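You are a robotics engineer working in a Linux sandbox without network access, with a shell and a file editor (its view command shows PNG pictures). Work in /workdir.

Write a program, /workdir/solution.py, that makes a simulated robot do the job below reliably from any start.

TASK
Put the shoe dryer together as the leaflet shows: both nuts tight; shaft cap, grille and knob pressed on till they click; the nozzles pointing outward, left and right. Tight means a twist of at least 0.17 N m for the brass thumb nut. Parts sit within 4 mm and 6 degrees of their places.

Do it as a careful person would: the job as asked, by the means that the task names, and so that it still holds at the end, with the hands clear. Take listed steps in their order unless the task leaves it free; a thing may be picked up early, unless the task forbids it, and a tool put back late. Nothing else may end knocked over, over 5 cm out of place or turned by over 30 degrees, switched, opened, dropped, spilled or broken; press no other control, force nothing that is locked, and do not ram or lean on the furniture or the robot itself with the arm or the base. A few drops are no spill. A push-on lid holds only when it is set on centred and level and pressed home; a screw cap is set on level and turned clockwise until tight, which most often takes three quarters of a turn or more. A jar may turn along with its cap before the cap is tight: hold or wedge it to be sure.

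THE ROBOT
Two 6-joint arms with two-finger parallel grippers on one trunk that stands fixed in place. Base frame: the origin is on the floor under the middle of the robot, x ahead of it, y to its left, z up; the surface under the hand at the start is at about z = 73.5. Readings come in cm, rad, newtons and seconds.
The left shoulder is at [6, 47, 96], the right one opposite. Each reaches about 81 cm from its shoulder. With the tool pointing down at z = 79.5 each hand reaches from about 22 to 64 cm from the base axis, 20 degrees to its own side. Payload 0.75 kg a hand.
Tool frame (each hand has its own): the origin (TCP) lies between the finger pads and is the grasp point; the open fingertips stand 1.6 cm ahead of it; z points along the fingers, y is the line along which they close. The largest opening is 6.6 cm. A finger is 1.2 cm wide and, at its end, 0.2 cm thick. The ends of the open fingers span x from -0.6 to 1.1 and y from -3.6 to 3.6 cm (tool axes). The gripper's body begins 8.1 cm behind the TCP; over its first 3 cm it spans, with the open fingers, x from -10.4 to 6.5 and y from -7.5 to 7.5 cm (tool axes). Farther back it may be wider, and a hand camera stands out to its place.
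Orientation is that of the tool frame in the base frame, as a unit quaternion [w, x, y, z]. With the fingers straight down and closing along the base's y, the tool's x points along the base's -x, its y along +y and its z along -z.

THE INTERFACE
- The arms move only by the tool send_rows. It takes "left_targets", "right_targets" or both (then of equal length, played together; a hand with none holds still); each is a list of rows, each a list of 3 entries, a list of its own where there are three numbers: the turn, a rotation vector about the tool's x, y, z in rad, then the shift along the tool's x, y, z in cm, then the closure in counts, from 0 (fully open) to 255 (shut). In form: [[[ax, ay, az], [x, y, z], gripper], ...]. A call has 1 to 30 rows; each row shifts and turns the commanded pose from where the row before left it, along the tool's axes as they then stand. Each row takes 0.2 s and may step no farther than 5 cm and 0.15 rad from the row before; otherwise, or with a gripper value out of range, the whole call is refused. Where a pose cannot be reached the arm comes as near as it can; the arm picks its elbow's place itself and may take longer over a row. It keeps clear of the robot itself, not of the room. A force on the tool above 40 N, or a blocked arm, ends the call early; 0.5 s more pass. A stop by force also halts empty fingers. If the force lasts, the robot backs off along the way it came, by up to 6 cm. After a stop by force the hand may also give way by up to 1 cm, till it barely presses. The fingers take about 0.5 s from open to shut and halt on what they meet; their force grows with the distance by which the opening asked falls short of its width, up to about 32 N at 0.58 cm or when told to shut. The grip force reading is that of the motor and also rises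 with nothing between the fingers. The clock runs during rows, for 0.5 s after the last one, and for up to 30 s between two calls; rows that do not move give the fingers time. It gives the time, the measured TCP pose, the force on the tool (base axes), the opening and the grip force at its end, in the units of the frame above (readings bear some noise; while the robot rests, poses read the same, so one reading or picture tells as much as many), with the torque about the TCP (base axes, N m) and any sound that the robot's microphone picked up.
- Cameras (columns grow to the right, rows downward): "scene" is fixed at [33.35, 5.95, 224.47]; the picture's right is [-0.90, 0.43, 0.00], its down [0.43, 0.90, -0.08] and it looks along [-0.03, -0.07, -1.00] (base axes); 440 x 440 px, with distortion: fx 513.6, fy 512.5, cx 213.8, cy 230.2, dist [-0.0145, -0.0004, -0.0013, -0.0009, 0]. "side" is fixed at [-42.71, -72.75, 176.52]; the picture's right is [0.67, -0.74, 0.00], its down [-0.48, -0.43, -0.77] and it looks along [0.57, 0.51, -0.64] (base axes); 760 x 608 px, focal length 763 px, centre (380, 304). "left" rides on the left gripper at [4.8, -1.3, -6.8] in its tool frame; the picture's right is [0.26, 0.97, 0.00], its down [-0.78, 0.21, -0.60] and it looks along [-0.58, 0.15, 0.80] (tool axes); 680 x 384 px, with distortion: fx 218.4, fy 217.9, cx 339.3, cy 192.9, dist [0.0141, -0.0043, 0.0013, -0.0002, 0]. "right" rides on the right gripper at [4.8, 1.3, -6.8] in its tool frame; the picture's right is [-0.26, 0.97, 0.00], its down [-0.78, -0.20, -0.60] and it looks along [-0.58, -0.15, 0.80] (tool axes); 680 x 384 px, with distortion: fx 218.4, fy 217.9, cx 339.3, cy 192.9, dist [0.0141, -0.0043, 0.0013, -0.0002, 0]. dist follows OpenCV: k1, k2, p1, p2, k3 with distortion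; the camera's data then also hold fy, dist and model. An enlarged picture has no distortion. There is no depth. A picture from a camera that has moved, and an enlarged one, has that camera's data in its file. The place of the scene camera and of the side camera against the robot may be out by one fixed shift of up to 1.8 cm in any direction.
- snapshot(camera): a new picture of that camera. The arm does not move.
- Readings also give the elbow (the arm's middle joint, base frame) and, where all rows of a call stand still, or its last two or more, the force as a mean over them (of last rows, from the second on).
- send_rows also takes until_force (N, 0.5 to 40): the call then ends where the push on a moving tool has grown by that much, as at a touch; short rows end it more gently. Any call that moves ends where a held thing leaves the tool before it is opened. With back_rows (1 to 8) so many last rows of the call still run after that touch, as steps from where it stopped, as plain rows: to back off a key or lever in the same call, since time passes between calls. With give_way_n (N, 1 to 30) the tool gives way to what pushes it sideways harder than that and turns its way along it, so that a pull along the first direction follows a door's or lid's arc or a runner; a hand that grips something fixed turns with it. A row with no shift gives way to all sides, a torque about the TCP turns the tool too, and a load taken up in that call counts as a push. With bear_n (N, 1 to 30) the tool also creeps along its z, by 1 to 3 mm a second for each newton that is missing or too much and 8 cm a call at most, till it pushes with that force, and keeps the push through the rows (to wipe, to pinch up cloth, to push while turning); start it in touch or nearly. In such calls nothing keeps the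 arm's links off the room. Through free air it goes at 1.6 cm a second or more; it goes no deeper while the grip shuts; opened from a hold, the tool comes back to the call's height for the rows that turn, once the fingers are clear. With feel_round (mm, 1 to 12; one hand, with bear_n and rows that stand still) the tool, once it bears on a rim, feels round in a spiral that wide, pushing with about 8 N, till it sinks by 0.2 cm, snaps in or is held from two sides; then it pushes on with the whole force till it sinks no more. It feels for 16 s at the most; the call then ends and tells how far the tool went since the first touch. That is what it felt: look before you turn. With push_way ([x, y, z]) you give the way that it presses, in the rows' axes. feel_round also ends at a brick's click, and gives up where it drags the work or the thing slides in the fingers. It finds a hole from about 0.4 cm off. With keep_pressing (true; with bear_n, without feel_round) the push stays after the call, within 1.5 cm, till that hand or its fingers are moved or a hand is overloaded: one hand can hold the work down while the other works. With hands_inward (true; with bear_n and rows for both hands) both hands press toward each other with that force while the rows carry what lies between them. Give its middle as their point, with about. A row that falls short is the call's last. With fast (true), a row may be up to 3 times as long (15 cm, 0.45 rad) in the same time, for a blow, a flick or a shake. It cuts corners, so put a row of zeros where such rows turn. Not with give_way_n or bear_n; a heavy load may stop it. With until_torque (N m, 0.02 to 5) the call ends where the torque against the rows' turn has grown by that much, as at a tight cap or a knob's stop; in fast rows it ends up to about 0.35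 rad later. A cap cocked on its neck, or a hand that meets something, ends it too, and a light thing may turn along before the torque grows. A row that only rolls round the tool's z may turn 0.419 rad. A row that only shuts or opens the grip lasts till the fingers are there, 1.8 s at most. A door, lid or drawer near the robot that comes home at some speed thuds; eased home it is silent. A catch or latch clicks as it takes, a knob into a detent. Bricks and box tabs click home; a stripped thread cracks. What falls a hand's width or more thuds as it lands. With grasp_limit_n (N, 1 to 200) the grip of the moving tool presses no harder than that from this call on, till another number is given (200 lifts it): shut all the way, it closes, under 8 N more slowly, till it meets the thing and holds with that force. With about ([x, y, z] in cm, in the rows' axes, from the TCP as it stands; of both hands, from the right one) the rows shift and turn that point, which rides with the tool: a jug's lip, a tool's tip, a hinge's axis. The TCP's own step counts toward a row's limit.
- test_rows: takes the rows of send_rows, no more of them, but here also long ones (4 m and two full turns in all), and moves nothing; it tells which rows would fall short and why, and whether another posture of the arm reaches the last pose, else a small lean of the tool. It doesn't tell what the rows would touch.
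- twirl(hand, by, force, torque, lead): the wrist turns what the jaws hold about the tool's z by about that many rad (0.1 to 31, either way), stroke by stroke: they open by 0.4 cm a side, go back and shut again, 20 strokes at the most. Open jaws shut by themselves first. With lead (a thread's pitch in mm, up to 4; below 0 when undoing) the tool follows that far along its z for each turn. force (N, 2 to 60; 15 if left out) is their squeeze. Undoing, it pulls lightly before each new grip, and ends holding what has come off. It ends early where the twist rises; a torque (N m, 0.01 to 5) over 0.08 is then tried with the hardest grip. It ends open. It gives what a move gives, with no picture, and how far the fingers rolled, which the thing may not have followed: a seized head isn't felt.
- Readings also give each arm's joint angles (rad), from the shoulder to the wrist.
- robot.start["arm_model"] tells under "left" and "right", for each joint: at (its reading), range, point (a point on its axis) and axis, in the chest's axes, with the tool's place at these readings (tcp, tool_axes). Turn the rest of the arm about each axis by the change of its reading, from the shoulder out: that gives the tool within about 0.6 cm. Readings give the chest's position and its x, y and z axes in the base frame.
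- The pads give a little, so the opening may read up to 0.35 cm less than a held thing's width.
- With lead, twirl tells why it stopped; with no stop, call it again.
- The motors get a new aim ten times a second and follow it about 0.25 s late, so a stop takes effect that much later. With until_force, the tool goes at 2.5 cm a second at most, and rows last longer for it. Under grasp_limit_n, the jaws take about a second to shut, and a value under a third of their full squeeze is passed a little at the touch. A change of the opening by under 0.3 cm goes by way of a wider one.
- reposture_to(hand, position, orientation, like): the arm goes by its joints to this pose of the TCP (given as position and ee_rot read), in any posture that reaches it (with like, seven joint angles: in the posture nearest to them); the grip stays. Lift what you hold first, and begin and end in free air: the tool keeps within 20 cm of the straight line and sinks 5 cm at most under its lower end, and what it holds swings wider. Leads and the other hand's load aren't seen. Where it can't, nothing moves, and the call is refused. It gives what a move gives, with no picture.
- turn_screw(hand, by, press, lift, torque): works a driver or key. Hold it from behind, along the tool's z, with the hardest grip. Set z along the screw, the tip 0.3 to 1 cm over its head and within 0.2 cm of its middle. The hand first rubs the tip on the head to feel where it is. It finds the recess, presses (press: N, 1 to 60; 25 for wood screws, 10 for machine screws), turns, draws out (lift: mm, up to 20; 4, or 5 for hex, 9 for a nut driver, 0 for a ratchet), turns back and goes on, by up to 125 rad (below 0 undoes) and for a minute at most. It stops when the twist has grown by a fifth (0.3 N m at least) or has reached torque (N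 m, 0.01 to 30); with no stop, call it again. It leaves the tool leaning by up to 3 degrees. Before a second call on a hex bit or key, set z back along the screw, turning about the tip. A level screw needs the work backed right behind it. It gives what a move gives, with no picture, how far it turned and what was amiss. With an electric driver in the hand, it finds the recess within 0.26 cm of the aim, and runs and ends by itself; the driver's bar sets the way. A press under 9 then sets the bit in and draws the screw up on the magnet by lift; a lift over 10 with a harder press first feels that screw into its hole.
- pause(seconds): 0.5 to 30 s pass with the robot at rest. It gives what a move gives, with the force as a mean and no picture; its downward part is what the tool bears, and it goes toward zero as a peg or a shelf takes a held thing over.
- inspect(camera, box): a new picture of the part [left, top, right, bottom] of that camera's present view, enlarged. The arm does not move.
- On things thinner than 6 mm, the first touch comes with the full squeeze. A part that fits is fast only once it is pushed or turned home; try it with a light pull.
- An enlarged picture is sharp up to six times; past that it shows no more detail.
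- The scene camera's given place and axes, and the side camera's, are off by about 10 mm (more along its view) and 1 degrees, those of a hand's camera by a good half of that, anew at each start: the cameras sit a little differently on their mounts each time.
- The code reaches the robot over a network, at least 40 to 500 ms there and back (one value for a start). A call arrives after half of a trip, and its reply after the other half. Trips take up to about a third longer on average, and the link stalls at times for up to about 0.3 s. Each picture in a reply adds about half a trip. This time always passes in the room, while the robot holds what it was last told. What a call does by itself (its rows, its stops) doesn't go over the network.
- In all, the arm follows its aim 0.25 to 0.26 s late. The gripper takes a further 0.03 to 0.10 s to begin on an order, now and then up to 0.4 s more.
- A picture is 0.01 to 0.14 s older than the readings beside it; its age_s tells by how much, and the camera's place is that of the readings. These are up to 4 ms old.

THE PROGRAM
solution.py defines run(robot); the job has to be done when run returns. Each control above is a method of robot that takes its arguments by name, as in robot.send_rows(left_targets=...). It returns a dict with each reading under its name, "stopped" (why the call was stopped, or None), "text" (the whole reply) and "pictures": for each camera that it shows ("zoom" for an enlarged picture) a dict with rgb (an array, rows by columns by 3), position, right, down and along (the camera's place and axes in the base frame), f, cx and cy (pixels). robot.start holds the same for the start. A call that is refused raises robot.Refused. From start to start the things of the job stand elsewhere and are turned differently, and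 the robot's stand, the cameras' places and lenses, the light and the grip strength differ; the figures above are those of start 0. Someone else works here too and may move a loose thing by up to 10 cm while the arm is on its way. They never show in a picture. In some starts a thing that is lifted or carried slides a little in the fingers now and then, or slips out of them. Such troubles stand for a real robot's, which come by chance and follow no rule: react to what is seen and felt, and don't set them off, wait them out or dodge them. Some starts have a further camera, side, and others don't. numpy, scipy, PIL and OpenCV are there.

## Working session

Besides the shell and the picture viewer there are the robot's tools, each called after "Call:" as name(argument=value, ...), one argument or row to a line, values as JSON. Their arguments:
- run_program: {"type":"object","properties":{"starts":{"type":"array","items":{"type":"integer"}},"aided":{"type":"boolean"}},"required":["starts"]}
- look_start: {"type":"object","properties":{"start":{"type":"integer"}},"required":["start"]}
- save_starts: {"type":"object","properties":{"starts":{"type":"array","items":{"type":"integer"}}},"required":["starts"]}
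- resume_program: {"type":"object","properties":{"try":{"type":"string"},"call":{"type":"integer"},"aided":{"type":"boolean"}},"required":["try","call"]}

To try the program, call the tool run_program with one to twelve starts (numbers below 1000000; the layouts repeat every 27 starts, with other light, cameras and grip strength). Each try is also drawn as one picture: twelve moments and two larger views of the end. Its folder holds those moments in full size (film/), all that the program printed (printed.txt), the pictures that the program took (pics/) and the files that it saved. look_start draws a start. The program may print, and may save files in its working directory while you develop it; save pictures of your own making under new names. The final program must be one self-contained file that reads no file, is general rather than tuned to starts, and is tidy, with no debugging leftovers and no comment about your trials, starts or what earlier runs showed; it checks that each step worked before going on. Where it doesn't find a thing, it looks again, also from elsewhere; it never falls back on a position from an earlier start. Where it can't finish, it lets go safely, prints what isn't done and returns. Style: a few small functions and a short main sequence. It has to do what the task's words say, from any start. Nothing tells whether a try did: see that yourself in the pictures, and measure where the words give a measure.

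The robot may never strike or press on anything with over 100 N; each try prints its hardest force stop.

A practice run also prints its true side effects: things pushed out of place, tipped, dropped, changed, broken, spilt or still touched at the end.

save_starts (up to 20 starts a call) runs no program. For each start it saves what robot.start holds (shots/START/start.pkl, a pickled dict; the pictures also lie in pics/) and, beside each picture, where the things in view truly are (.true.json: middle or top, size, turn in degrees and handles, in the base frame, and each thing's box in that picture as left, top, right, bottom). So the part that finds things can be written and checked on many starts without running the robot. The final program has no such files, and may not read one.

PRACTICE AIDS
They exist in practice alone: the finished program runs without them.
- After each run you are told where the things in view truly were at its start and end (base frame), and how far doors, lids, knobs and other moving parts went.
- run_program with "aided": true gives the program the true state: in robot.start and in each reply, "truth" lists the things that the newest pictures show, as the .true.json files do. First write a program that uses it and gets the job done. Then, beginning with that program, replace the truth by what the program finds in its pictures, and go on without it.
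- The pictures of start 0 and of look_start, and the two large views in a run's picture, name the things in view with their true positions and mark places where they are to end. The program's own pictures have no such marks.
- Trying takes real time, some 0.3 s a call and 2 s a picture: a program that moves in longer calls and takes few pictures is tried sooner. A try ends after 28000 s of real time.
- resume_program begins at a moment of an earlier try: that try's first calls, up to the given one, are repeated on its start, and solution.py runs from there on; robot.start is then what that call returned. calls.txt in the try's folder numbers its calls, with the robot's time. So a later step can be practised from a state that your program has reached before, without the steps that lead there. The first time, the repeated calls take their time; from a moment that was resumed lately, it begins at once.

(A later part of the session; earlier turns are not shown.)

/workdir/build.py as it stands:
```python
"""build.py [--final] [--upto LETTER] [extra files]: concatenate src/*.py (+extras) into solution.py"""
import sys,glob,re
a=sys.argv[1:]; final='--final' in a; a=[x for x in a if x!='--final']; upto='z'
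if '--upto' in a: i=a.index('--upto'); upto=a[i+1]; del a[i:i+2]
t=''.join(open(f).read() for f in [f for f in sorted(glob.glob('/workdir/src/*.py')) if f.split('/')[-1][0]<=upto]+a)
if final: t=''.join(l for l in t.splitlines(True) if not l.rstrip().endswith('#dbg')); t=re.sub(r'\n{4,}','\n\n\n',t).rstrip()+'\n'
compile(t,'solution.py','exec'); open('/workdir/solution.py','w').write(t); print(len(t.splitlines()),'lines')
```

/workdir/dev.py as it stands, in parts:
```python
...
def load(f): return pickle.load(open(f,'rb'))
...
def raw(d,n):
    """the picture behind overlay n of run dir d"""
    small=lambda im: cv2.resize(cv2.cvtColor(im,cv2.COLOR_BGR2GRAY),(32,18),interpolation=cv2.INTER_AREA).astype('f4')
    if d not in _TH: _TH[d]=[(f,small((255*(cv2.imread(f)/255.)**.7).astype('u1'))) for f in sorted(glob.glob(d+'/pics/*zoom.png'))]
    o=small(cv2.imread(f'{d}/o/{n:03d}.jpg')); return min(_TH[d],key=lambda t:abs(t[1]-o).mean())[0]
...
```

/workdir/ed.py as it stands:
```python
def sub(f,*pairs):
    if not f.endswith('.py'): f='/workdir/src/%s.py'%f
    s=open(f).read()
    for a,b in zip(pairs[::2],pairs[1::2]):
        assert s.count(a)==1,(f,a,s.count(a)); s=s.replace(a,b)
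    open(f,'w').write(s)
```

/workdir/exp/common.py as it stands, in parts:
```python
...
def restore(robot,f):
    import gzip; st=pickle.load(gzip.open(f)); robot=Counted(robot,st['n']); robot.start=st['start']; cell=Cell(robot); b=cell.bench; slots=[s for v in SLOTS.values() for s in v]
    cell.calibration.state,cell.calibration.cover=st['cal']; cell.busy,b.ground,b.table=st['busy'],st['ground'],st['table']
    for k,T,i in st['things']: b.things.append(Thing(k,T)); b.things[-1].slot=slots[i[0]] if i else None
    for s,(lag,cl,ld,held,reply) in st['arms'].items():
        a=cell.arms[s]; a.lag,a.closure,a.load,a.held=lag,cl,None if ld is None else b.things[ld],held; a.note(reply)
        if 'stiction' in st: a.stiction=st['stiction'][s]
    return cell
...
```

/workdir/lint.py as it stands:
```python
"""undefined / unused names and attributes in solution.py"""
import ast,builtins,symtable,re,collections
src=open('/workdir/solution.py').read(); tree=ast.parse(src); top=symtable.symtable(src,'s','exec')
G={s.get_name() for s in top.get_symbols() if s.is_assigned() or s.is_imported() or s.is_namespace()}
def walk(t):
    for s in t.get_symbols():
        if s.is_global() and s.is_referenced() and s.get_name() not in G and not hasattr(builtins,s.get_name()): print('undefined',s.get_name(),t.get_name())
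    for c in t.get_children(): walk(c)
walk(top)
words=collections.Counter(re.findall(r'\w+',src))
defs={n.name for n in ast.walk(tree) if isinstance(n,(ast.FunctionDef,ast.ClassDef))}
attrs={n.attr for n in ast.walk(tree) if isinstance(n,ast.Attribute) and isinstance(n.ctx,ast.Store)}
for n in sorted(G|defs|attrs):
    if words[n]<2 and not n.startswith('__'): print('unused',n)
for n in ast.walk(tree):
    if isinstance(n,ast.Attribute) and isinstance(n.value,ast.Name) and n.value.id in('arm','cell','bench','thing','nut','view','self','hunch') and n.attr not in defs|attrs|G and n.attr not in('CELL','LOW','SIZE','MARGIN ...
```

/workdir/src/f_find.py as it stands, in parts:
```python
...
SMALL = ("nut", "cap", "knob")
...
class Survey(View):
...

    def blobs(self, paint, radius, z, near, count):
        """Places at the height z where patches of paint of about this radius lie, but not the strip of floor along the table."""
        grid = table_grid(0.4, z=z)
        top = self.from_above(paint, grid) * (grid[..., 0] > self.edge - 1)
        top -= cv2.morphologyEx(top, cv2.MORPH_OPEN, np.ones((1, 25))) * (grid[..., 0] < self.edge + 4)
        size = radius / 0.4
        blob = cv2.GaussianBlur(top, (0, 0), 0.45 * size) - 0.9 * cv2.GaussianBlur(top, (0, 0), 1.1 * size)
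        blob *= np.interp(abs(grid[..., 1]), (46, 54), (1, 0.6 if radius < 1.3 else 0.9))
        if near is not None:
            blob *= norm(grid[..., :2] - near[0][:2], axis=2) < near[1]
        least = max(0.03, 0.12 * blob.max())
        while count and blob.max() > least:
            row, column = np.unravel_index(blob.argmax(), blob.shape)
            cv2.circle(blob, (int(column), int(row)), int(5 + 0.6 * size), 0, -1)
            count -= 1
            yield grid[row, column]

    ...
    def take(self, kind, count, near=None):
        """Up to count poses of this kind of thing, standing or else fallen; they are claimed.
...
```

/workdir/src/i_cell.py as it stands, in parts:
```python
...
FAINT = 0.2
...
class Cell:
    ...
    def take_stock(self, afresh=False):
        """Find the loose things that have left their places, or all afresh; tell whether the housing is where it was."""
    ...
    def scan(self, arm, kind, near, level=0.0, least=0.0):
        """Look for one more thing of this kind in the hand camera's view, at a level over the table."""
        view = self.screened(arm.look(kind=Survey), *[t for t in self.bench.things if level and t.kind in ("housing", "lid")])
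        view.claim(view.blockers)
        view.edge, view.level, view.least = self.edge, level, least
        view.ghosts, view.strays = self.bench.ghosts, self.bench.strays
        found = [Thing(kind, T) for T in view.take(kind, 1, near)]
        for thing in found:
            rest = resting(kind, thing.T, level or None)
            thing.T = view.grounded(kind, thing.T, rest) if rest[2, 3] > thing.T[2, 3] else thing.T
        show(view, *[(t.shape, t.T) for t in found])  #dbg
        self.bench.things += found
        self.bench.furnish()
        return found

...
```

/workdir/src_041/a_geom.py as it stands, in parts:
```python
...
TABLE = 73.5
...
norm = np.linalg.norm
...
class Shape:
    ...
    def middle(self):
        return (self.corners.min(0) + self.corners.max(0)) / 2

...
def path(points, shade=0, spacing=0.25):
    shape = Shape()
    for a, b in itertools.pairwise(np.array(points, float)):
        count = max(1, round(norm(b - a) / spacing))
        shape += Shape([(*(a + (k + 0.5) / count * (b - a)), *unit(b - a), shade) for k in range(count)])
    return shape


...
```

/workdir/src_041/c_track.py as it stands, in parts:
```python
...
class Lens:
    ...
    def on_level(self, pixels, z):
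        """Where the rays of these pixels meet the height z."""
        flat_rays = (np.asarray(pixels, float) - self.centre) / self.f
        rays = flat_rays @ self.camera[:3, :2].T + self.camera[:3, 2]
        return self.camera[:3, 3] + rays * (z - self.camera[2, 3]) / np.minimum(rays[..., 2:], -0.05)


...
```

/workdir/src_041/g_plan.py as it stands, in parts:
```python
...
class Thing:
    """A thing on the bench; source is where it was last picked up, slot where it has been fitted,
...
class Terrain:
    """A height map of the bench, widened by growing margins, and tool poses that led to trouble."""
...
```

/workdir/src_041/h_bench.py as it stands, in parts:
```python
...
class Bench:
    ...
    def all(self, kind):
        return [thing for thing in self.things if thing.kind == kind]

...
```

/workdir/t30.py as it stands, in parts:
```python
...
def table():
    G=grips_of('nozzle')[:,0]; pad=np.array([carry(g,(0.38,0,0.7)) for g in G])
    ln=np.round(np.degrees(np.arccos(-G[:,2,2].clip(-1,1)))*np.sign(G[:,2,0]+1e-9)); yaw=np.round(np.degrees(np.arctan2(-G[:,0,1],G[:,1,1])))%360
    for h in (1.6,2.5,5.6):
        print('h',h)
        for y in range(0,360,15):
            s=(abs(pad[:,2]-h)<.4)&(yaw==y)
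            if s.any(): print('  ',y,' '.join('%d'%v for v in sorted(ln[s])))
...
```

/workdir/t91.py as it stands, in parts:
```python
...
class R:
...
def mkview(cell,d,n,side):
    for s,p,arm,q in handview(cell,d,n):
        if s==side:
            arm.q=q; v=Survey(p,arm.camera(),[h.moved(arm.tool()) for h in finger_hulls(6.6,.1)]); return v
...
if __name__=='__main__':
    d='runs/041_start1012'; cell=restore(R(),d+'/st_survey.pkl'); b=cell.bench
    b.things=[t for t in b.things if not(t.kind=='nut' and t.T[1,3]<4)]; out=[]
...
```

```bash
cd /workdir && cat > e92.py <<'E'
from ed import sub
sub('f_find','''    def blobs(self, paint''','''    def shun(self, covered):
        """Keep later searches off these cells of the table's map."""
        pixels = np.stack(np.meshgrid(*map(np.arange, self.open.shape[::-1])), -1)
        cells = Terrain.cells(self.on_level(pixels, TABLE))
        self.backdrop = covered[cells[..., 0], cells[..., 1]]

    def blobs(self, paint''')
sub('i_cell','''        """Look for one more thing of this kind in the hand camera's view, at a level over the table."""''',
'''        """Look for one more thing of this kind in the hand camera's view, at a level over the table.
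        The leaflet's drawings look like small parts, so at first these are not sought where anything tall stands."""''',
'''        found = [Thing(kind, T) for T in view.take(kind, 1, near)]
''','''        if kind in SMALL and not level and least != FAINT:
            view.shun(self.bench.ground > TABLE + 7)
        found = [Thing(kind, T) for T in view.take(kind, 1, near)]
''')
E
python e92.py; cat > t93.py <<'E'
__name__='x'
exec(open("t91.py").read())
import io,contextlib
cv2.setNumThreads(1)
def audit(c,v): pass
if sys.argv[1]=='h':
    d='runs/041_start1012'
    for n,side,near in (179,'left',(56,36,TABLE)),(133,'left',(56,36,TABLE)),(9,'right',(30,0,TABLE)):
        for least in 0.44,0,FAINT:
            cell=restore(R(),d+'/st_survey.pkl'); b=cell.bench; b.strays={'nut'}; cell.edge=20
            b.things=[t for t in b.things if not(t.kind=='nut' and t.T[1,3]<4) and t.kind!='lid']
            k=int(os.path.basename(raw(d,n)).split('_')[0]); arm=cell.arms[side]; arm.look=lambda **o: mkview(cell,d,k,side)
            print(n,least); cell.scan(arm,'nut',(np.array(near),24),least=least)
else:
    fs=[f for f in sorted(glob.glob('runs/04[01]*/over0.pkl')+glob.glob('runs/039*/over0.pkl'))]
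    for f in fs[int(sys.argv[1])::2]:
        d=load(f); cell=restore(R(),f.replace('over0','st_survey')); b=cell.bench; old=list(b.things); b.things=[b.housing]
        def mosaic(r,n): return d['pic']
        with contextlib.redirect_stdout(io.StringIO()): cell.take_stock()
        bad=[(t.kind,t.middle()) for t in old if min([norm(x.middle()-t.middle()) for x in b.all(t.kind)],default=99)>1]
        print(f[5:-10],bad or 'ok',end='; ',flush=True)
E
nproc; (timeout 100 python t93.py 0 > v/t0.txt 2>&1 &) ; (timeout 100 python t93.py 1 > v/t1.txt 2>&1 &); timeout 100 python t93.py h; while pgrep -f "t93.py [01]" >/dev/null; do sleep 2; done; cat v/t0.txt v/t1.txt; echo; python build.py --final && python lint.py
```

```text
2
179 0.44
179 0
179 0.2
  found nut 0.59 [74.46 34.61 74.69] -0.0
133 0.44
133 0
133 0.2
  found nut 0.59 [74.53 34.64 74.69] -0.0
9 0.44
  found nut 0.48 [33.59  5.4  75.06] -1.0
9 0
  found nut 0.48 [33.59  5.4  75.06] -1.0
9 0.2
  found nut 0.48 [33.59  5.4  75.06] -1.0
039_start324 ok; 039_start328 ok; 039_start331 ok; 039_start334 ok; 039_start339 ok; 039_start345 ok; 040_start352 ok; 040_start355 ok; 040_start360 ok; 040_start365 ok; 040_start370 ok; 040_start376 ok; 039_start326 ok; 039_start329 ok; 039_start332 ok; 039_start335 ok; 039_start342 ok; 039_start348 ok; 040_start354 ok; 040_start357 ok; 040_start364 ok; 040_start367 ok; 040_start373 ok; 040_start377 ok; 
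2645 lines
```

Call:
run_program(
  starts=[2000,2003,2004,2005,2006,2008,2009,2010,2013,2015,2016,2018],
)

```text
start 2000: the program ran to its end; ended at 2033 s after 1458 calls; force stops 0; side effects: none; picture: runs/044_start2000/film.png
truly, at the start (base frame, cm): dryer housing middle [44.0, 6.5, 77.5], turned -90.0 degrees; yellow fan wheel middle [58.0, 1.8, 74.6], turned -73.0 degrees; blue filter middle [34.5, 37.1, 76.5], turned -31.0 degrees; green charcoal pot middle [29.4, -0.1, 75.6], turned -158.0 degrees; blue filter middle [32.2, 33.3, 76.5], turned -31.0 degrees; green charcoal pot middle [23.1, 18.3, 75.6], turned 163.0 degrees; dryer lid middle [55.6, 38.6, 74.8], turned -89.0 degrees; long air tube middle [30.3, -24.8, 80.6], turned 1.0 degrees; orange nozzle middle [46.5, -11.9, 77.9], turned -145.0 degrees; long air tube middle [66.8, -11.3, 80.6], turned 71.0 degrees; orange nozzle middle [53.2, -16.5, 77.1], turned -80.0 degrees; short air tube middle [60.6, -19.4, 77.6], turned -15.0 degrees; orange nozzle middle [53.5, -25.6, 77.1], turned -64.0 degrees; short air tube middle [35.9, -16.1, 77.6], turned 123.0 degrees; orange nozzle middle [50.0, -42.2, 77.1], turned -108.0 degrees; red shaft cap middle [32.9, 24.0, 74.2], turned -63.0 degrees
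truly, at the end (base frame, cm): dryer housing middle [37.3, 4.7, 77.5], turned -90.0 degrees; yellow fan wheel middle [37.4, 4.6, 76.6], turned 148.0 degrees; blue filter middle [37.5, 0.5, 76.7], turned 0.0 degrees; green charcoal pot middle [37.5, -4.6, 76.4], turned -1.0 degrees; blue filter middle [37.4, 8.9, 76.7], turned 1.0 degrees; green charcoal pot middle [37.2, 13.9, 76.4], turned 75.0 degrees; dryer lid middle [37.4, 4.7, 81.0], turned -89.0 degrees; long air tube middle [41.6, -5.4, 87.2], turned 175.0 degrees; orange nozzle middle [41.3, 16.4, 95.7], turned 90.0 degrees; long air tube middle [41.3, 15.0, 87.2], turned 106.0 degrees; orange nozzle middle [41.6, -6.7, 95.7], turned -89.0 degrees; short air tube middle [33.6, -5.5, 84.2], turned -44.0 degrees; orange nozzle middle [33.6, -6.8, 89.7], turned -90.0 degrees; short air tube middle [33.3, 14.9, 84.2], turned 34.0 degrees; orange nozzle middle [33.2, 16.3, 89.7], turned 90.0 degrees; red shaft cap middle [37.3, 4.7, 78.5], turned -128.0 degrees
Trouble: the nozzle has swung round in the fingers
Trouble: the long tube has swung round in the fingers
Trouble: the long tube did not stay where it was put
Trouble: the long tube is not where it was
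Trouble: the long tube has swung round in the fingers
Trouble: the long tube did not stay where it was put
Trouble: the fingers do not get round the nozzle
The shoe dryer is put together.

start 2003: the program ran to its end; ended at 1963 s after 1405 calls; force stops 0; side effects: none; picture: runs/044_start2003/film.png
truly, at the start (base frame, cm): dryer housing middle [46.2, -1.8, 77.5], turned -86.0 degrees; yellow fan wheel middle [30.8, 4.6, 74.6], turned 13.0 degrees; blue filter middle [30.6, 28.6, 76.5], turned 1.0 degrees; green charcoal pot middle [34.7, 42.9, 75.6], turned 114.0 degrees; blue filter middle [30.7, 24.2, 76.5], turned 1.0 degrees; green charcoal pot middle [38.6, 17.0, 75.6], turned -168.0 degrees; dryer lid middle [50.5, 30.4, 74.8], turned 91.0 degrees; long air tube middle [31.1, -37.7, 80.6], turned 84.0 degrees; orange nozzle middle [57.7, -19.7, 77.9], turned 171.0 degrees; long air tube middle [43.3, -51.0, 80.6], turned -164.0 degrees; orange nozzle middle [42.2, -34.4, 77.1], turned -102.0 degrees; short air tube middle [30.9, -16.1, 77.6], turned 161.0 degrees; orange nozzle middle [43.7, -42.7, 77.1], turned 31.0 degrees; short air tube middle [31.9, -27.0, 77.6], turned 26.0 degrees; orange nozzle middle [54.4, -40.4, 77.9], turned 171.0 degrees; red shaft cap middle [58.7, 5.2, 74.2], turned 151.0 degrees
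truly, at the end (base frame, cm): dryer housing middle [35.5, -5.6, 77.5], turned -81.0 degrees; yellow fan wheel middle [35.5, -5.6, 76.6], turned 177.0 degrees; blue filter middle [34.9, -1.4, 76.7], turned 9.0 degrees; green charcoal pot middle [36.9, -14.8, 76.4], turned -42.0 degrees; blue filter middle [36.2, -9.8, 76.7], turned 9.0 degrees; green charcoal pot middle [34.2, 3.5, 76.4], turned -130.0 degrees; dryer lid middle [35.6, -5.7, 81.0], turned -81.0 degrees; long air tube middle [41.1, -15.1, 87.2], turned 4.0 degrees; orange nozzle middle [41.3, -16.4, 95.7], turned -82.0 degrees; long air tube middle [38.0, 5.0, 87.2], turned -119.0 degrees; orange nozzle middle [29.9, 5.2, 89.7], turned 98.0 degrees; short air tube middle [30.1, 3.8, 84.2], turned -51.0 degrees; orange nozzle middle [37.7, 6.4, 95.7], turned 98.0 degrees; short air tube middle [33.2, -16.3, 84.2], turned 23.0 degrees; orange nozzle middle [33.4, -17.7, 89.7], turned -81.0 degrees; red shaft cap middle [35.5, -5.6, 78.5], turned 147.0 degrees
Trouble: the nut is not where it was
Trouble: the knob is not in the fingers
Trouble: the nut is not in the fingers
Trouble: the nozzle has swung round in the fingers
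The shoe dryer is put together.

start 2004: the program ran to its end; ended at 2044 s after 1236 calls; force stops 0; side effects: none; picture: runs/044_start2004/film.png
truly, at the start (base frame, cm): dryer housing middle [44.0, 1.5, 77.5], turned -90.0 degrees; yellow fan wheel middle [26.2, 14.9, 74.6], turned 82.0 degrees; blue filter middle [30.2, 41.4, 76.5], turned -15.0 degrees; green charcoal pot middle [27.5, 2.4, 75.6], turned -58.0 degrees; blue filter middle [29.1, 37.2, 76.5], turned -15.0 degrees; green charcoal pot middle [34.1, 21.6, 75.6], turned -165.0 degrees; dryer lid middle [50.6, 34.9, 74.8], turned -92.0 degrees; long air tube middle [56.7, -17.8, 80.6], turned 94.0 degrees; orange nozzle middle [34.5, -16.5, 77.1], turned 162.0 degrees; long air tube middle [52.4, -25.9, 80.6], turned -149.0 degrees; orange nozzle middle [43.2, -23.3, 77.9], turned -52.0 degrees; short air tube middle [30.2, -6.9, 77.6], turned -105.0 degrees; orange nozzle middle [34.8, -40.2, 77.1], turned -100.0 degrees; short air tube middle [56.2, 1.0, 77.6], turned 105.0 degrees; orange nozzle middle [56.3, -42.9, 77.1], turned 152.0 degrees; red shaft cap middle [56.4, 17.6, 74.2], turned -141.0 degrees
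truly, at the end (base frame, cm): dryer housing middle [32.2, 1.5, 77.5], turned -91.0 degrees; yellow fan wheel middle [32.3, 1.5, 76.6], turned 44.0 degrees; blue filter middle [32.3, 5.8, 76.7], turned 180.0 degrees; green charcoal pot middle [32.1, -7.7, 76.4], turned -148.0 degrees; blue filter middle [32.3, -2.7, 76.7], turned 0.0 degrees; green charcoal pot middle [32.2, 10.7, 76.4], turned 15.0 degrees; dryer lid middle [32.3, 1.5, 81.0], turned -90.0 degrees; long air tube middle [36.3, -8.7, 87.2], turned 46.0 degrees; orange nozzle middle [28.2, -10.0, 89.7], turned -91.0 degrees; long air tube middle [36.4, 11.7, 87.2], turned 149.0 degrees; orange nozzle middle [28.5, 13.1, 89.7], turned 88.0 degrees; short air tube middle [28.4, 11.7, 84.2], turned 148.0 degrees; orange nozzle middle [36.4, 13.0, 95.7], turned 88.0 degrees; short air tube middle [28.3, -8.7, 84.2], turned 118.0 degrees; orange nozzle middle [36.3, -10.2, 95.7], turned -91.0 degrees; red shaft cap middle [32.2, 1.5, 78.5], turned -168.0 degrees
The shoe dryer is put together.

start 2005: the program ran to its end; ended at 1832 s after 1493 calls; force stops 0; side effects: none; picture: runs/044_start2005/film.png
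truly, at the start (base frame, cm): dryer housing middle [42.5, 1.0, 77.5], turned -79.0 degrees; yellow fan wheel middle [35.4, 23.2, 74.6], turned 174.0 degrees; blue filter middle [33.7, 43.5, 76.5], turned 11.0 degrees; green charcoal pot middle [34.0, 31.6, 75.6], turned -108.0 degrees; blue filter middle [34.6, 39.2, 76.5], turned 11.0 degrees; green charcoal pot middle [27.4, 26.6, 75.6], turned -81.0 degrees; dryer lid middle [49.8, 36.3, 74.8], turned 93.0 degrees; long air tube middle [36.4, -23.9, 80.6], turned -15.0 degrees; orange nozzle middle [59.2, -16.3, 77.1], turned 59.0 degrees; long air tube middle [27.4, -26.9, 80.6], turned -169.0 degrees; orange nozzle middle [69.9, -16.5, 77.1], turned 154.0 degrees; short air tube middle [68.6, -24.7, 77.6], turned -23.0 degrees; orange nozzle middle [44.5, -35.1, 77.9], turned -13.0 degrees; short air tube middle [58.5, 0.4, 77.6], turned 128.0 degrees; orange nozzle middle [63.6, -37.2, 77.1], turned 146.0 degrees; red shaft cap middle [49.0, -21.2, 74.2], turned 5.0 degrees
truly, at the end (base frame, cm): dryer housing middle [35.1, 0.4, 77.5], turned -81.0 degrees; yellow fan wheel middle [35.1, 0.4, 76.6], turned -125.0 degrees; blue filter middle [34.5, 4.6, 76.7], turned 9.0 degrees; green charcoal pot middle [33.7, 9.5, 76.4], turned 100.0 degrees; blue filter middle [35.7, -3.7, 76.7], turned 9.0 degrees; green charcoal pot middle [36.6, -8.7, 76.4], turned 23.0 degrees; dryer lid middle [35.2, 0.4, 81.0], turned -81.0 degrees; long air tube middle [37.7, 11.1, 87.2], turned 119.0 degrees; orange nozzle middle [37.6, 12.5, 95.7], turned 96.0 degrees; long air tube middle [40.7, -9.1, 87.2], turned 109.0 degrees; orange nozzle middle [33.0, -11.6, 89.7], turned -81.0 degrees; short air tube middle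 [29.7, 9.9, 84.2], turned -21.0 degrees; orange nozzle middle [29.5, 11.2, 89.7], turned 99.0 degrees; short air tube middle [32.7, -10.3, 84.2], turned 125.0 degrees; orange nozzle middle [40.9, -10.4, 95.7], turned -82.0 degrees; red shaft cap middle [35.1, 0.4, 78.5], turned -174.0 degrees
Trouble: the lid is not where it was
Trouble: the nozzle does not go in
The shoe dryer is put together.

start 2006: the program ran to its end; ended at 1793 s after 1494 calls; force stops 0; side effects: none; picture: runs/044_start2006/film.png
truly, at the start (base frame, cm): dryer housing middle [44.5, -3.0, 77.5], turned -87.0 degrees; yellow fan wheel middle [29.4, -10.4, 74.6], turned 28.0 degrees; blue filter middle [33.4, 40.1, 76.5], turned 7.0 degrees; green charcoal pot middle [57.3, 6.8, 75.6], turned 60.0 degrees; blue filter middle [33.9, 35.7, 76.5], turned 7.0 degrees; green charcoal pot middle [34.1, 16.9, 75.6], turned 41.0 degrees; dryer lid middle [56.6, 28.1, 74.8], turned 90.0 degrees; long air tube middle [63.1, -54.7, 80.6], turned 79.0 degrees; orange nozzle middle [51.0, -20.9, 77.9], turned 169.0 degrees; long air tube middle [34.8, -21.8, 80.6], turned -52.0 degrees; orange nozzle middle [49.6, -27.8, 77.9], turned 169.0 degrees; short air tube middle [60.4, -6.6, 77.6], turned -172.0 degrees; orange nozzle middle [50.6, -37.7, 77.9], turned 4.0 degrees; short air tube middle [72.5, -23.1, 77.6], turned -174.0 degrees; orange nozzle middle [51.3, -49.0, 77.1], turned 38.0 degrees; red shaft cap middle [39.7, 13.8, 74.2], turned 87.0 degrees
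truly, at the end (base frame, cm): dryer housing middle [38.2, -4.0, 77.5], turned -86.0 degrees; yellow fan wheel middle [38.2, -4.1, 76.6], turned -136.0 degrees; blue filter middle [38.0, 0.1, 76.7], turned 4.0 degrees; green charcoal pot middle [37.5, 5.1, 76.4], turned 15.0 degrees; blue filter middle [38.4, -8.3, 76.7], turned -176.0 degrees; green charcoal pot middle [38.8, -13.2, 76.4], turned 73.0 degrees; dryer lid middle [38.2, -4.1, 81.0], turned -86.0 degrees; long air tube middle [43.0, -14.0, 87.2], turned -8.0 degrees; orange nozzle middle [35.0, -16.0, 89.7], turned -89.0 degrees; long air tube middle [41.5, 6.4, 87.2], turned -114.0 degrees; orange nozzle middle [43.1, -15.5, 95.7], turned -87.0 degrees; short air tube middle [33.5, 5.8, 84.2], turned 149.0 degrees; orange nozzle middle [41.3, 7.8, 95.7], turned 94.0 degrees; short air tube middle [35.0, -14.6, 84.2], turned 99.0 degrees; orange nozzle middle [33.5, 7.2, 89.7], turned 91.0 degrees; red shaft cap middle [38.2, -4.0, 78.5], turned 122.0 degrees
Trouble: the filter does not go in
Trouble: something keeps the filter off the table
The shoe dryer is put together.

start 2008: the program ran to its end; ended at 1799 s after 1298 calls; force stops 0; side effects: none; picture: runs/044_start2008/film.png
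truly, at the start (base frame, cm): dryer housing middle [48.9, 2.6, 77.5], turned -87.0 degrees; yellow fan wheel middle [30.4, 14.5, 74.6], turned -157.0 degrees; blue filter middle [33.3, 40.2, 76.5], turned -6.0 degrees; green charcoal pot middle [33.9, -6.8, 75.6], turned -158.0 degrees; blue filter middle [32.9, 35.8, 76.5], turned -6.0 degrees; green charcoal pot middle [29.2, 5.9, 75.6], turned 163.0 degrees; dryer lid middle [49.8, 36.5, 74.8], turned -86.0 degrees; long air tube middle [60.8, -19.3, 80.6], turned 125.0 degrees; orange nozzle middle [40.1, -19.2, 77.1], turned 95.0 degrees; long air tube middle [61.3, -0.1, 80.6], turned 122.0 degrees; orange nozzle middle [53.2, -21.6, 77.1], turned 105.0 degrees; short air tube middle [40.6, -42.7, 77.6], turned 3.0 degrees; orange nozzle middle [63.0, -29.3, 77.1], turned 110.0 degrees; short air tube middle [72.7, -16.0, 77.6], turned -167.0 degrees; orange nozzle middle [60.7, -38.3, 77.1], turned -92.0 degrees; red shaft cap middle [29.5, -14.1, 74.2], turned 6.0 degrees
truly, at the end (base frame, cm): dryer housing middle [39.1, 4.5, 77.5], turned -89.0 degrees; yellow fan wheel middle [39.1, 4.5, 76.6], turned 175.0 degrees; blue filter middle [39.0, 8.7, 76.7], turned 2.0 degrees; green charcoal pot middle [39.3, -4.6, 76.4], turned 114.0 degrees; blue filter middle [39.2, 0.3, 76.7], turned 1.0 degrees; green charcoal pot middle [38.8, 13.8, 76.4], turned -153.0 degrees; dryer lid middle [39.0, 4.6, 81.0], turned -89.0 degrees; long air tube middle [42.9, 14.9, 87.2], turned 132.0 degrees; orange nozzle middle [42.9, 16.4, 95.7], turned 92.0 degrees; long air tube middle [43.2, -5.5, 87.2], turned 145.0 degrees; orange nozzle middle [34.9, 16.2, 89.7], turned 91.0 degrees; short air tube middle [34.9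, 14.8, 84.2], turned -32.0 degrees; orange nozzle middle [35.3, -7.1, 89.7], turned -89.0 degrees; short air tube middle [35.2, -5.7, 84.2], turned 146.0 degrees; orange nozzle middle [43.2, -6.9, 95.7], turned -89.0 degrees; red shaft cap middle [39.1, 4.5, 78.5], turned -48.0 degrees
Trouble: the lid is not where it was
The shoe dryer is put together.

start 2009: the program ran to its end; ended at 1712 s after 1292 calls; force stops 0; side effects: none; picture: runs/044_start2009/film.png
truly, at the start (base frame, cm): dryer housing middle [49.0, -8.5, 77.5], turned -90.0 degrees; yellow fan wheel middle [35.9, -8.3, 74.6], turned 171.0 degrees; blue filter middle [34.7, 35.6, 76.5], turned 14.0 degrees; green charcoal pot middle [33.0, 24.0, 75.6], turned 72.0 degrees; blue filter middle [35.7, 31.3, 76.5], turned 14.0 degrees; green charcoal pot middle [32.5, 13.9, 75.6], turned 16.0 degrees; dryer lid middle [50.6, 20.9, 74.8], turned -86.0 degrees; long air tube middle [35.0, -41.1, 80.6], turned 126.0 degrees; orange nozzle middle [43.1, -26.8, 77.1], turned 2.0 degrees; long air tube middle [47.4, -59.0, 80.6], turned 177.0 degrees; orange nozzle middle [40.7, -32.8, 77.1], turned -179.0 degrees; short air tube middle [65.4, -14.7, 77.6], turned 124.0 degrees; orange nozzle middle [45.0, -44.8, 77.1], turned -21.0 degrees; short air tube middle [58.7, -26.5, 77.6], turned -24.0 degrees; orange nozzle middle [31.5, -50.6, 77.1], turned 128.0 degrees; red shaft cap middle [63.2, -4.7, 74.2], turned -126.0 degrees
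truly, at the end (base frame, cm): dryer housing middle [42.1, -9.4, 77.5], turned -90.0 degrees; yellow fan wheel middle [42.1, -9.5, 76.6], turned 160.0 degrees; blue filter middle [42.1, -5.2, 76.7], turned 0.0 degrees; green charcoal pot middle [42.1, -0.3, 76.4], turned -95.0 degrees; blue filter middle [42.2, -13.6, 76.7], turned 0.0 degrees; green charcoal pot middle [42.1, -18.7, 76.4], turned -120.0 degrees; dryer lid middle [42.1, -9.5, 81.0], turned -90.0 degrees; long air tube middle [46.1, 0.7, 87.2], turned 72.0 degrees; orange nozzle middle [38.3, -21.1, 89.7], turned -90.0 degrees; long air tube middle [46.2, -19.7, 87.2], turned 87.0 degrees; orange nozzle middle [46.3, -21.0, 95.7], turned -89.0 degrees; short air tube middle [38.2, -19.7, 84.2], turned 46.0 degrees; orange nozzle middle [46.2, 2.1, 95.7], turned 90.0 degrees; short air tube middle [38.1, 0.6, 84.2], turned -54.0 degrees; orange nozzle middle [38.0, 2.1, 89.7], turned 91.0 degrees; red shaft cap middle [42.1, -9.4, 78.5], turned -36.0 degrees
Trouble: the nut is not in the fingers
The shoe dryer is put together.

start 2010: the program ran to its end; ended at 3852 s after 1896 calls; force stops 0; side effects: sd tube1 on the floor; picture: runs/044_start2010/film.png
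truly, at the start (base frame, cm): dryer housing middle [45.4, 2.3, 77.5], turned -92.0 degrees; yellow fan wheel middle [61.9, 3.9, 74.6], turned 175.0 degrees; blue filter middle [38.6, 45.3, 76.5], turned -3.0 degrees; green charcoal pot middle [32.9, 22.3, 75.6], turned -85.0 degrees; blue filter middle [38.4, 40.9, 76.5], turned -3.0 degrees; green charcoal pot middle [36.9, 31.8, 75.6], turned 78.0 degrees; dryer lid middle [52.9, 34.5, 74.8], turned -98.0 degrees; long air tube middle [71.6, -22.4, 80.6], turned -57.0 degrees; orange nozzle middle [48.5, -19.2, 77.9], turned 0.0 degrees; long air tube middle [36.8, -25.1, 80.6], turned -33.0 degrees; orange nozzle middle [49.1, -25.5, 77.9], turned -174.0 degrees; short air tube middle [37.3, -32.5, 77.6], turned -177.0 degrees; orange nozzle middle [36.6, -39.7, 77.1], turned -87.0 degrees; short air tube middle [61.4, -20.0, 77.6], turned 100.0 degrees; orange nozzle middle [63.7, -42.6, 77.1], turned 58.0 degrees; red shaft cap middle [28.7, -3.4, 74.2], turned 144.0 degrees
truly, at the end (base frame, cm): dryer housing middle [36.6, 4.4, 77.5], turned -91.0 degrees; yellow fan wheel middle [36.7, 4.4, 76.6], turned 164.0 degrees; blue filter middle [36.7, 8.7, 76.7], turned 179.0 degrees; green charcoal pot middle [36.8, 13.6, 76.4], turned -81.0 degrees; blue filter middle [36.6, 0.2, 76.7], turned -1.0 degrees; green charcoal pot middle [36.5, -4.8, 76.4], turned -56.0 degrees; dryer lid middle [36.7, 4.5, 81.0], turned -91.0 degrees; long air tube middle [40.9, 14.7, 87.2], turned 18.0 degrees; orange nozzle middle [48.5, -19.2, 77.9], turned 0.0 degrees; long air tube middle [10.0, -92.8, 1.7], turned -92.0 degrees; orange nozzle middle [49.1, -25.5, 77.9], turned -174.0 degrees; short air tube middle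 [32.9, 14.8, 84.2], turned -41.0 degrees; orange nozzle middle [36.6, -39.7, 77.1], turned -87.0 degrees; short air tube middle [61.4, -20.0, 77.6], turned 100.0 degrees; orange nozzle middle [63.7, -42.6, 77.1], turned 58.0 degrees; red shaft cap middle [36.6, 4.4, 78.5], turned 53.0 degrees
Trouble: the nut is not in the fingers
Trouble: the grille is not where it was
Trouble: the long tube is not in the fingers
Trouble: the long tube is not where it was
Trouble: no long tube is to be seen
Trouble: no long tube is to be seen
Trouble: no long tube is to be seen
Trouble: no long tube is to be seen
Trouble: no long tube is to be seen
Trouble: no long tube is to be seen
Trouble: no long tube is to be seen
Trouble: no long tube is to be seen
Trouble: no long tube is to be seen
Trouble: no long tube is to be seen
Trouble: no long tube is to be seen
Stopped: no long tube is to be seen
Not done: long tube, short tube, nozzle, nozzle, nozzle, nozzle

start 2013: the program ran to its end; ended at 2131 s after 1251 calls; force stops 0; side effects: none; picture: runs/044_start2013/film.png
truly, at the start (base frame, cm): dryer housing middle [50.1, -2.4, 77.5], turned 98.0 degrees; yellow fan wheel middle [34.8, 7.6, 74.6], turned 28.0 degrees; blue filter middle [27.4, 37.8, 76.5], turned 10.0 degrees; green charcoal pot middle [31.1, -6.2, 75.6], turned 133.0 degrees; blue filter middle [28.2, 33.4, 76.5], turned 10.0 degrees; green charcoal pot middle [26.2, 10.9, 75.6], turned -128.0 degrees; dryer lid middle [47.8, 27.9, 74.8], turned 95.0 degrees; long air tube middle [26.1, -43.3, 80.6], turned 133.0 degrees; orange nozzle middle [38.7, -24.0, 77.1], turned 1.0 degrees; long air tube middle [29.0, -15.1, 80.6], turned -36.0 degrees; orange nozzle middle [50.8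, -32.3, 77.1], turned 152.0 degrees; short air tube middle [70.5, -21.2, 77.6], turned 66.0 degrees; orange nozzle middle [70.9, -30.1, 77.1], turned 6.0 degrees; short air tube middle [55.0, -23.8, 77.6], turned -100.0 degrees; orange nozzle middle [49.6, -45.9, 77.1], turned -93.0 degrees; red shaft cap middle [25.2, 0.0, 74.2], turned -103.0 degrees
truly, at the end (base frame, cm): dryer housing middle [33.8, -1.9, 77.5], turned 101.0 degrees; yellow fan wheel middle [33.7, -2.0, 76.6], turned -34.0 degrees; blue filter middle [33.0, 2.2, 76.7], turned -169.0 degrees; green charcoal pot middle [35.5, -11.1, 76.4], turned -124.0 degrees; blue filter middle [34.6, -6.1, 76.7], turned 11.0 degrees; green charcoal pot middle [31.9, 7.2, 76.4], turned 104.0 degrees; dryer lid middle [33.8, -2.0, 81.0], turned 101.0 degrees; long air tube middle [31.8, -12.8, 87.2], turned -128.0 degrees; orange nozzle middle [40.0, -12.6, 89.7], turned -80.0 degrees; long air tube middle [28.0, 7.2, 87.2], turned 131.0 degrees; orange nozzle middle [35.5, 10.2, 89.7], turned 100.0 degrees; short air tube middle [39.7, -11.3, 84.2], turned 166.0 degrees; orange nozzle middle [32.1, -14.1, 95.7], turned -79.0 degrees; short air tube middle [35.8, 8.8, 84.2], turned -84.0 degrees; orange nozzle middle [27.8, 8.6, 95.7], turned 98.0 degrees; red shaft cap middle [33.8, -1.9, 78.5], turned -6.0 degrees
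The shoe dryer is put together.

start 2015: the program ran to its end; ended at 1675 s after 1255 calls; force stops 0; side effects: none; picture: runs/044_start2015/film.png
truly, at the start (base frame, cm): dryer housing middle [44.0, 6.5, 77.5], turned -90.0 degrees; yellow fan wheel middle [25.8, 25.1, 74.6], turned -13.0 degrees; blue filter middle [29.4, 45.2, 76.5], turned -3.0 degrees; green charcoal pot middle [27.8, 33.6, 75.6], turned -158.0 degrees; blue filter middle [29.1, 40.8, 76.5], turned -3.0 degrees; green charcoal pot middle [23.0, 11.9, 75.6], turned -157.0 degrees; dryer lid middle [46.1, 39.6, 74.8], turned -101.0 degrees; long air tube middle [65.0, -13.2, 80.6], turned -33.0 degrees; orange nozzle middle [45.8, -15.0, 77.9], turned 85.0 degrees; long air tube middle [69.2, -34.2, 80.6], turned 107.0 degrees; orange nozzle middle [28.6, -10.0, 77.1], turned 28.0 degrees; short air tube middle [60.9, -28.8, 77.6], turned 7.0 degrees; orange nozzle middle [30.0, -19.2, 77.1], turned -170.0 degrees; short air tube middle [30.1, 3.5, 77.6], turned -114.0 degrees; orange nozzle middle [40.9, -38.6, 77.1], turned -14.0 degrees; red shaft cap middle [31.5, 21.2, 74.2], turned -156.0 degrees
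truly, at the end (base frame, cm): dryer housing middle [37.5, 4.8, 77.5], turned -90.0 degrees; yellow fan wheel middle [37.5, 4.8, 76.6], turned -45.0 degrees; blue filter middle [37.6, 9.0, 76.7], turned 0.0 degrees; green charcoal pot middle [37.5, -4.4, 76.4], turned -123.0 degrees; blue filter middle [37.5, 0.6, 76.7], turned 180.0 degrees; green charcoal pot middle [37.6, 14.0, 76.4], turned 113.0 degrees; dryer lid middle [37.6, 4.7, 81.0], turned -90.0 degrees; long air tube middle [41.6, -5.5, 87.2], turned -111.0 degrees; orange nozzle middle [33.7, 16.5, 89.7], turned 89.0 degrees; long air tube middle [41.7, 15.0, 87.2], turned 138.0 degrees; orange nozzle middle [33.6, -6.9, 89.7], turned -90.0 degrees; short air tube middle [33.7, 15.0, 84.2], turned 97.0 degrees; orange nozzle middle [41.8, 16.4, 95.7], turned 89.0 degrees; short air tube middle [33.6, -5.5, 84.2], turned -127.0 degrees; orange nozzle middle [41.6, -6.9, 95.7], turned -91.0 degrees; red shaft cap middle [37.5, 4.8, 78.5], turned -71.0 degrees
The shoe dryer is put together.

start 2016: the program ran to its end; ended at 2005 s after 1477 calls; force stops 0; side effects: none; picture: runs/044_start2016/film.png
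truly, at the start (base frame, cm): dryer housing middle [53.8, 1.0, 77.5], turned 93.0 degrees; yellow fan wheel middle [29.6, 15.1, 74.6], turned 130.0 degrees; blue filter middle [36.4, 37.8, 76.5], turned -27.0 degrees; green charcoal pot middle [37.2, 3.8, 75.6], turned 16.0 degrees; blue filter middle [34.4, 33.9, 76.5], turned -27.0 degrees; green charcoal pot middle [35.9, -11.9, 75.6], turned 84.0 degrees; dryer lid middle [50.4, 31.9, 74.8], turned -82.0 degrees; long air tube middle [43.9, -45.0, 80.6], turned 70.0 degrees; orange nozzle middle [47.1, -18.0, 77.9], turned -180.0 degrees; long air tube middle [32.9, -22.6, 80.6], turned -110.0 degrees; orange nozzle middle [42.6, -25.8, 77.1], turned 59.0 degrees; short air tube middle [69.0, -34.7, 77.6], turned -78.0 degrees; orange nozzle middle [48.1, -33.9, 77.9], turned 20.0 degrees; short air tube middle [73.8, -21.8, 77.6], turned -120.0 degrees; orange nozzle middle [54.1, -47.5, 77.1], turned 156.0 degrees; red shaft cap middle [33.6, -2.1, 74.2], turned 144.0 degrees
truly, at the end (base frame, cm): dryer housing middle [37.8, 0.9, 77.5], turned 95.0 degrees; yellow fan wheel middle [37.8, 0.9, 76.6], turned 106.0 degrees; blue filter middle [38.3, -3.3, 76.7], turned 5.0 degrees; green charcoal pot middle [37.0, 10.0, 76.4], turned -56.0 degrees; blue filter middle [37.5, 5.1, 76.7], turned 6.0 degrees; green charcoal pot middle [38.6, -8.3, 76.4], turned 137.0 degrees; dryer lid middle [37.9, 0.8, 81.0], turned 95.0 degrees; long air tube middle [34.9, -9.8, 87.2], turned 165.0 degrees; orange nozzle middle [35.1, -11.2, 95.7], turned -85.0 degrees; long air tube middle [33.0, 10.6, 87.2], turned -32.0 degrees; orange nozzle middle [40.8, 12.8, 89.7], turned 97.0 degrees; short air tube middle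 [41.0, 11.4, 84.2], turned -26.0 degrees; orange nozzle middle [43.1, -10.3, 89.7], turned -83.0 degrees; short air tube middle [42.9, -9.0, 84.2], turned -25.0 degrees; orange nozzle middle [32.8, 11.9, 95.7], turned 95.0 degrees; red shaft cap middle [37.8, 0.9, 78.5], turned 72.0 degrees
Trouble: the nut is not where it was
Trouble: the nozzle does not go in
The shoe dryer is put together.

start 2018: the program ran to its end; ended at 1705 s after 1369 calls; force stops 0; side effects: none; picture: runs/044_start2018/film.png
truly, at the start (base frame, cm): dryer housing middle [43.4, 2.9, 77.5], turned -94.0 degrees; yellow fan wheel middle [27.1, 9.1, 74.6], turned 108.0 degrees; blue filter middle [30.8, 41.9, 76.5], turned -21.0 degrees; green charcoal pot middle [29.6, 19.9, 75.6], turned -119.0 degrees; blue filter middle [29.2, 37.8, 76.5], turned -21.0 degrees; green charcoal pot middle [58.5, 8.2, 75.6], turned 9.0 degrees; dryer lid middle [46.1, 33.0, 74.8], turned -83.0 degrees; long air tube middle [72.6, -24.1, 80.6], turned 107.0 degrees; orange nozzle middle [42.1, -18.0, 77.9], turned 180.0 degrees; long air tube middle [64.2, -36.8, 80.6], turned -18.0 degrees; orange nozzle middle [62.0, -20.9, 77.1], turned 119.0 degrees; short air tube middle [26.1, -18.6, 77.6], turned 72.0 degrees; orange nozzle middle [52.0, -36.7, 77.1], turned -15.0 degrees; short air tube middle [56.6, -6.9, 77.6], turned -64.0 degrees; orange nozzle middle [41.4, -45.0, 77.1], turned 7.0 degrees; red shaft cap middle [29.6, -8.3, 74.2], turned 17.0 degrees
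truly, at the end (base frame, cm): dryer housing middle [35.7, 0.4, 77.5], turned -97.0 degrees; yellow fan wheel middle [35.7, 0.3, 76.6], turned 99.0 degrees; blue filter middle [35.2, -3.8, 76.7], turned -6.0 degrees; green charcoal pot middle [34.6, -8.8, 76.4], turned -102.0 degrees; blue filter middle [36.2, 4.6, 76.7], turned -7.0 degrees; green charcoal pot middle [36.8, 9.5, 76.4], turned 111.0 degrees; dryer lid middle [35.6, 0.3, 81.0], turned -98.0 degrees; long air tube middle [38.3, -10.2, 87.2], turned 23.0 degrees; orange nozzle middle [41.1, 11.3, 95.7], turned 83.0 degrees; long air tube middle [41.0, 9.9, 87.2], turned -60.0 degrees; orange nozzle middle [30.3, -10.7, 89.7], turned -96.0 degrees; short air tube middle [33.1, 10.9, 84.2], turned -7.0 degrees; orange nozzle middle [33.3, 12.3, 89.7], turned 82.0 degrees; short air tube middle [30.4, -9.3, 84.2], turned -141.0 degrees; orange nozzle middle [38.1, -11.6, 95.7], turned -97.0 degrees; brass thumb nut middle [41.3, -0.3, 80.8], turned -133.0 degrees
Trouble: the cap is not where it was
The shoe dryer is put together.
```

```bash
cd /workdir && cp -r src src_044; cp solution.py final_044.py; for d in runs/044_start*; do echo == $d; uniq -c $d/printed.txt | cut -c1-150; done
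```

```text
== runs/044_start2000
      1 Trouble: the nozzle has swung round in the fingers
      1 Trouble: the long tube has swung round in the fingers
      1 Trouble: the long tube did not stay where it was put
      1 Trouble: the long tube is not where it was
      1 Trouble: the long tube has swung round in the fingers
      1 Trouble: the long tube did not stay where it was put
      1 Trouble: the fingers do not get round the nozzle
      1 The shoe dryer is put together.
== runs/044_start2003
      1 Trouble: the nut is not where it was
      1 Trouble: the knob is not in the fingers
      1 Trouble: the nut is not in the fingers
      1 Trouble: the nozzle has swung round in the fingers
      1 The shoe dryer is put together.
== runs/044_start2004
      1 The shoe dryer is put together.
== runs/044_start2005
      1 Trouble: the lid is not where it was
      1 Trouble: the nozzle does not go in
      1 The shoe dryer is put together.
== runs/044_start2006
      1 Trouble: the filter does not go in
      1 Trouble: something keeps the filter off the table
      1 The shoe dryer is put together.
== runs/044_start2008
      1 Trouble: the lid is not where it was
      1 The shoe dryer is put together.
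== runs/044_start2009
      1 Trouble: the nut is not in the fingers
      1 The shoe dryer is put together.
== runs/044_start2010
      1 Trouble: the nut is not in the fingers
      1 Trouble: the grille is not where it was
      1 Trouble: the long tube is not in the fingers
      1 Trouble: the long tube is not where it was
     11 Trouble: no long tube is to be seen
      1 Stopped: no long tube is to be seen
      1 Not done: long tube, short tube, nozzle, nozzle, nozzle, nozzle
== runs/044_start2013
      1 The shoe dryer is put together.
== runs/044_start2015
      1 The shoe dryer is put together.
== runs/044_start2016
      1 Trouble: the nut is not where it was
      1 Trouble: the nozzle does not go in
      1 The shoe dryer is put together.
== runs/044_start2018
      1 Trouble: the cap is not where it was
      1 The shoe dryer is put together.
```

```bash
cd /workdir && cmp solution.py final_044.py && echo same; ls runs/044_start2010; cat runs/044_start2010/printed.txt; wc -l runs/044_start2010/calls.txt; ls src exp; wc -l src/*.py
```

```text
same
calls.txt
film
film.png
pics
printed.txt
solution.py
Trouble: the nut is not in the fingers
Trouble: the grille is not where it was
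Trouble: the long tube is not in the fingers
Trouble: the long tube is not where it was
Trouble: no long tube is to be seen
Trouble: no long tube is to be seen
Trouble: no long tube is to be seen
Trouble: no long tube is to be seen
Trouble: no long tube is to be seen
Trouble: no long tube is to be seen
Trouble: no long tube is to be seen
Trouble: no long tube is to be seen
Trouble: no long tube is to be seen
Trouble: no long tube is to be seen
Trouble: no long tube is to be seen
Stopped: no long tube is to be seen
Not done: long tube, short tube, nozzle, nozzle, nozzle, nozzle
1896 runs/044_start2010/calls.txt
exp:
body.py
common.py
e1.py
e10.py
e2.py
e3.py
e4.py
e5.py
e6.py
e7.py
e8.py
e9.py
flip.py
full.py
inj.py
inj2.py
lie.py
nuts.py
on.py
r.py

src:
a_geom.py
b_models.py
c_track.py
d_chain.py
e_arm.py
f_find.py
g_plan.py
h_bench.py
i_cell.py
j_hands.py
k_job.py
   245 src/a_geom.py
   144 src/b_models.py
   211 src/c_track.py
   160 src/d_chain.py
   208 src/e_arm.py
   240 src/f_find.py
   189 src/g_plan.py
   294 src/h_bench.py
   308 src/i_cell.py
   506 src/j_hands.py
   177 src/k_job.py
  2682 total
```

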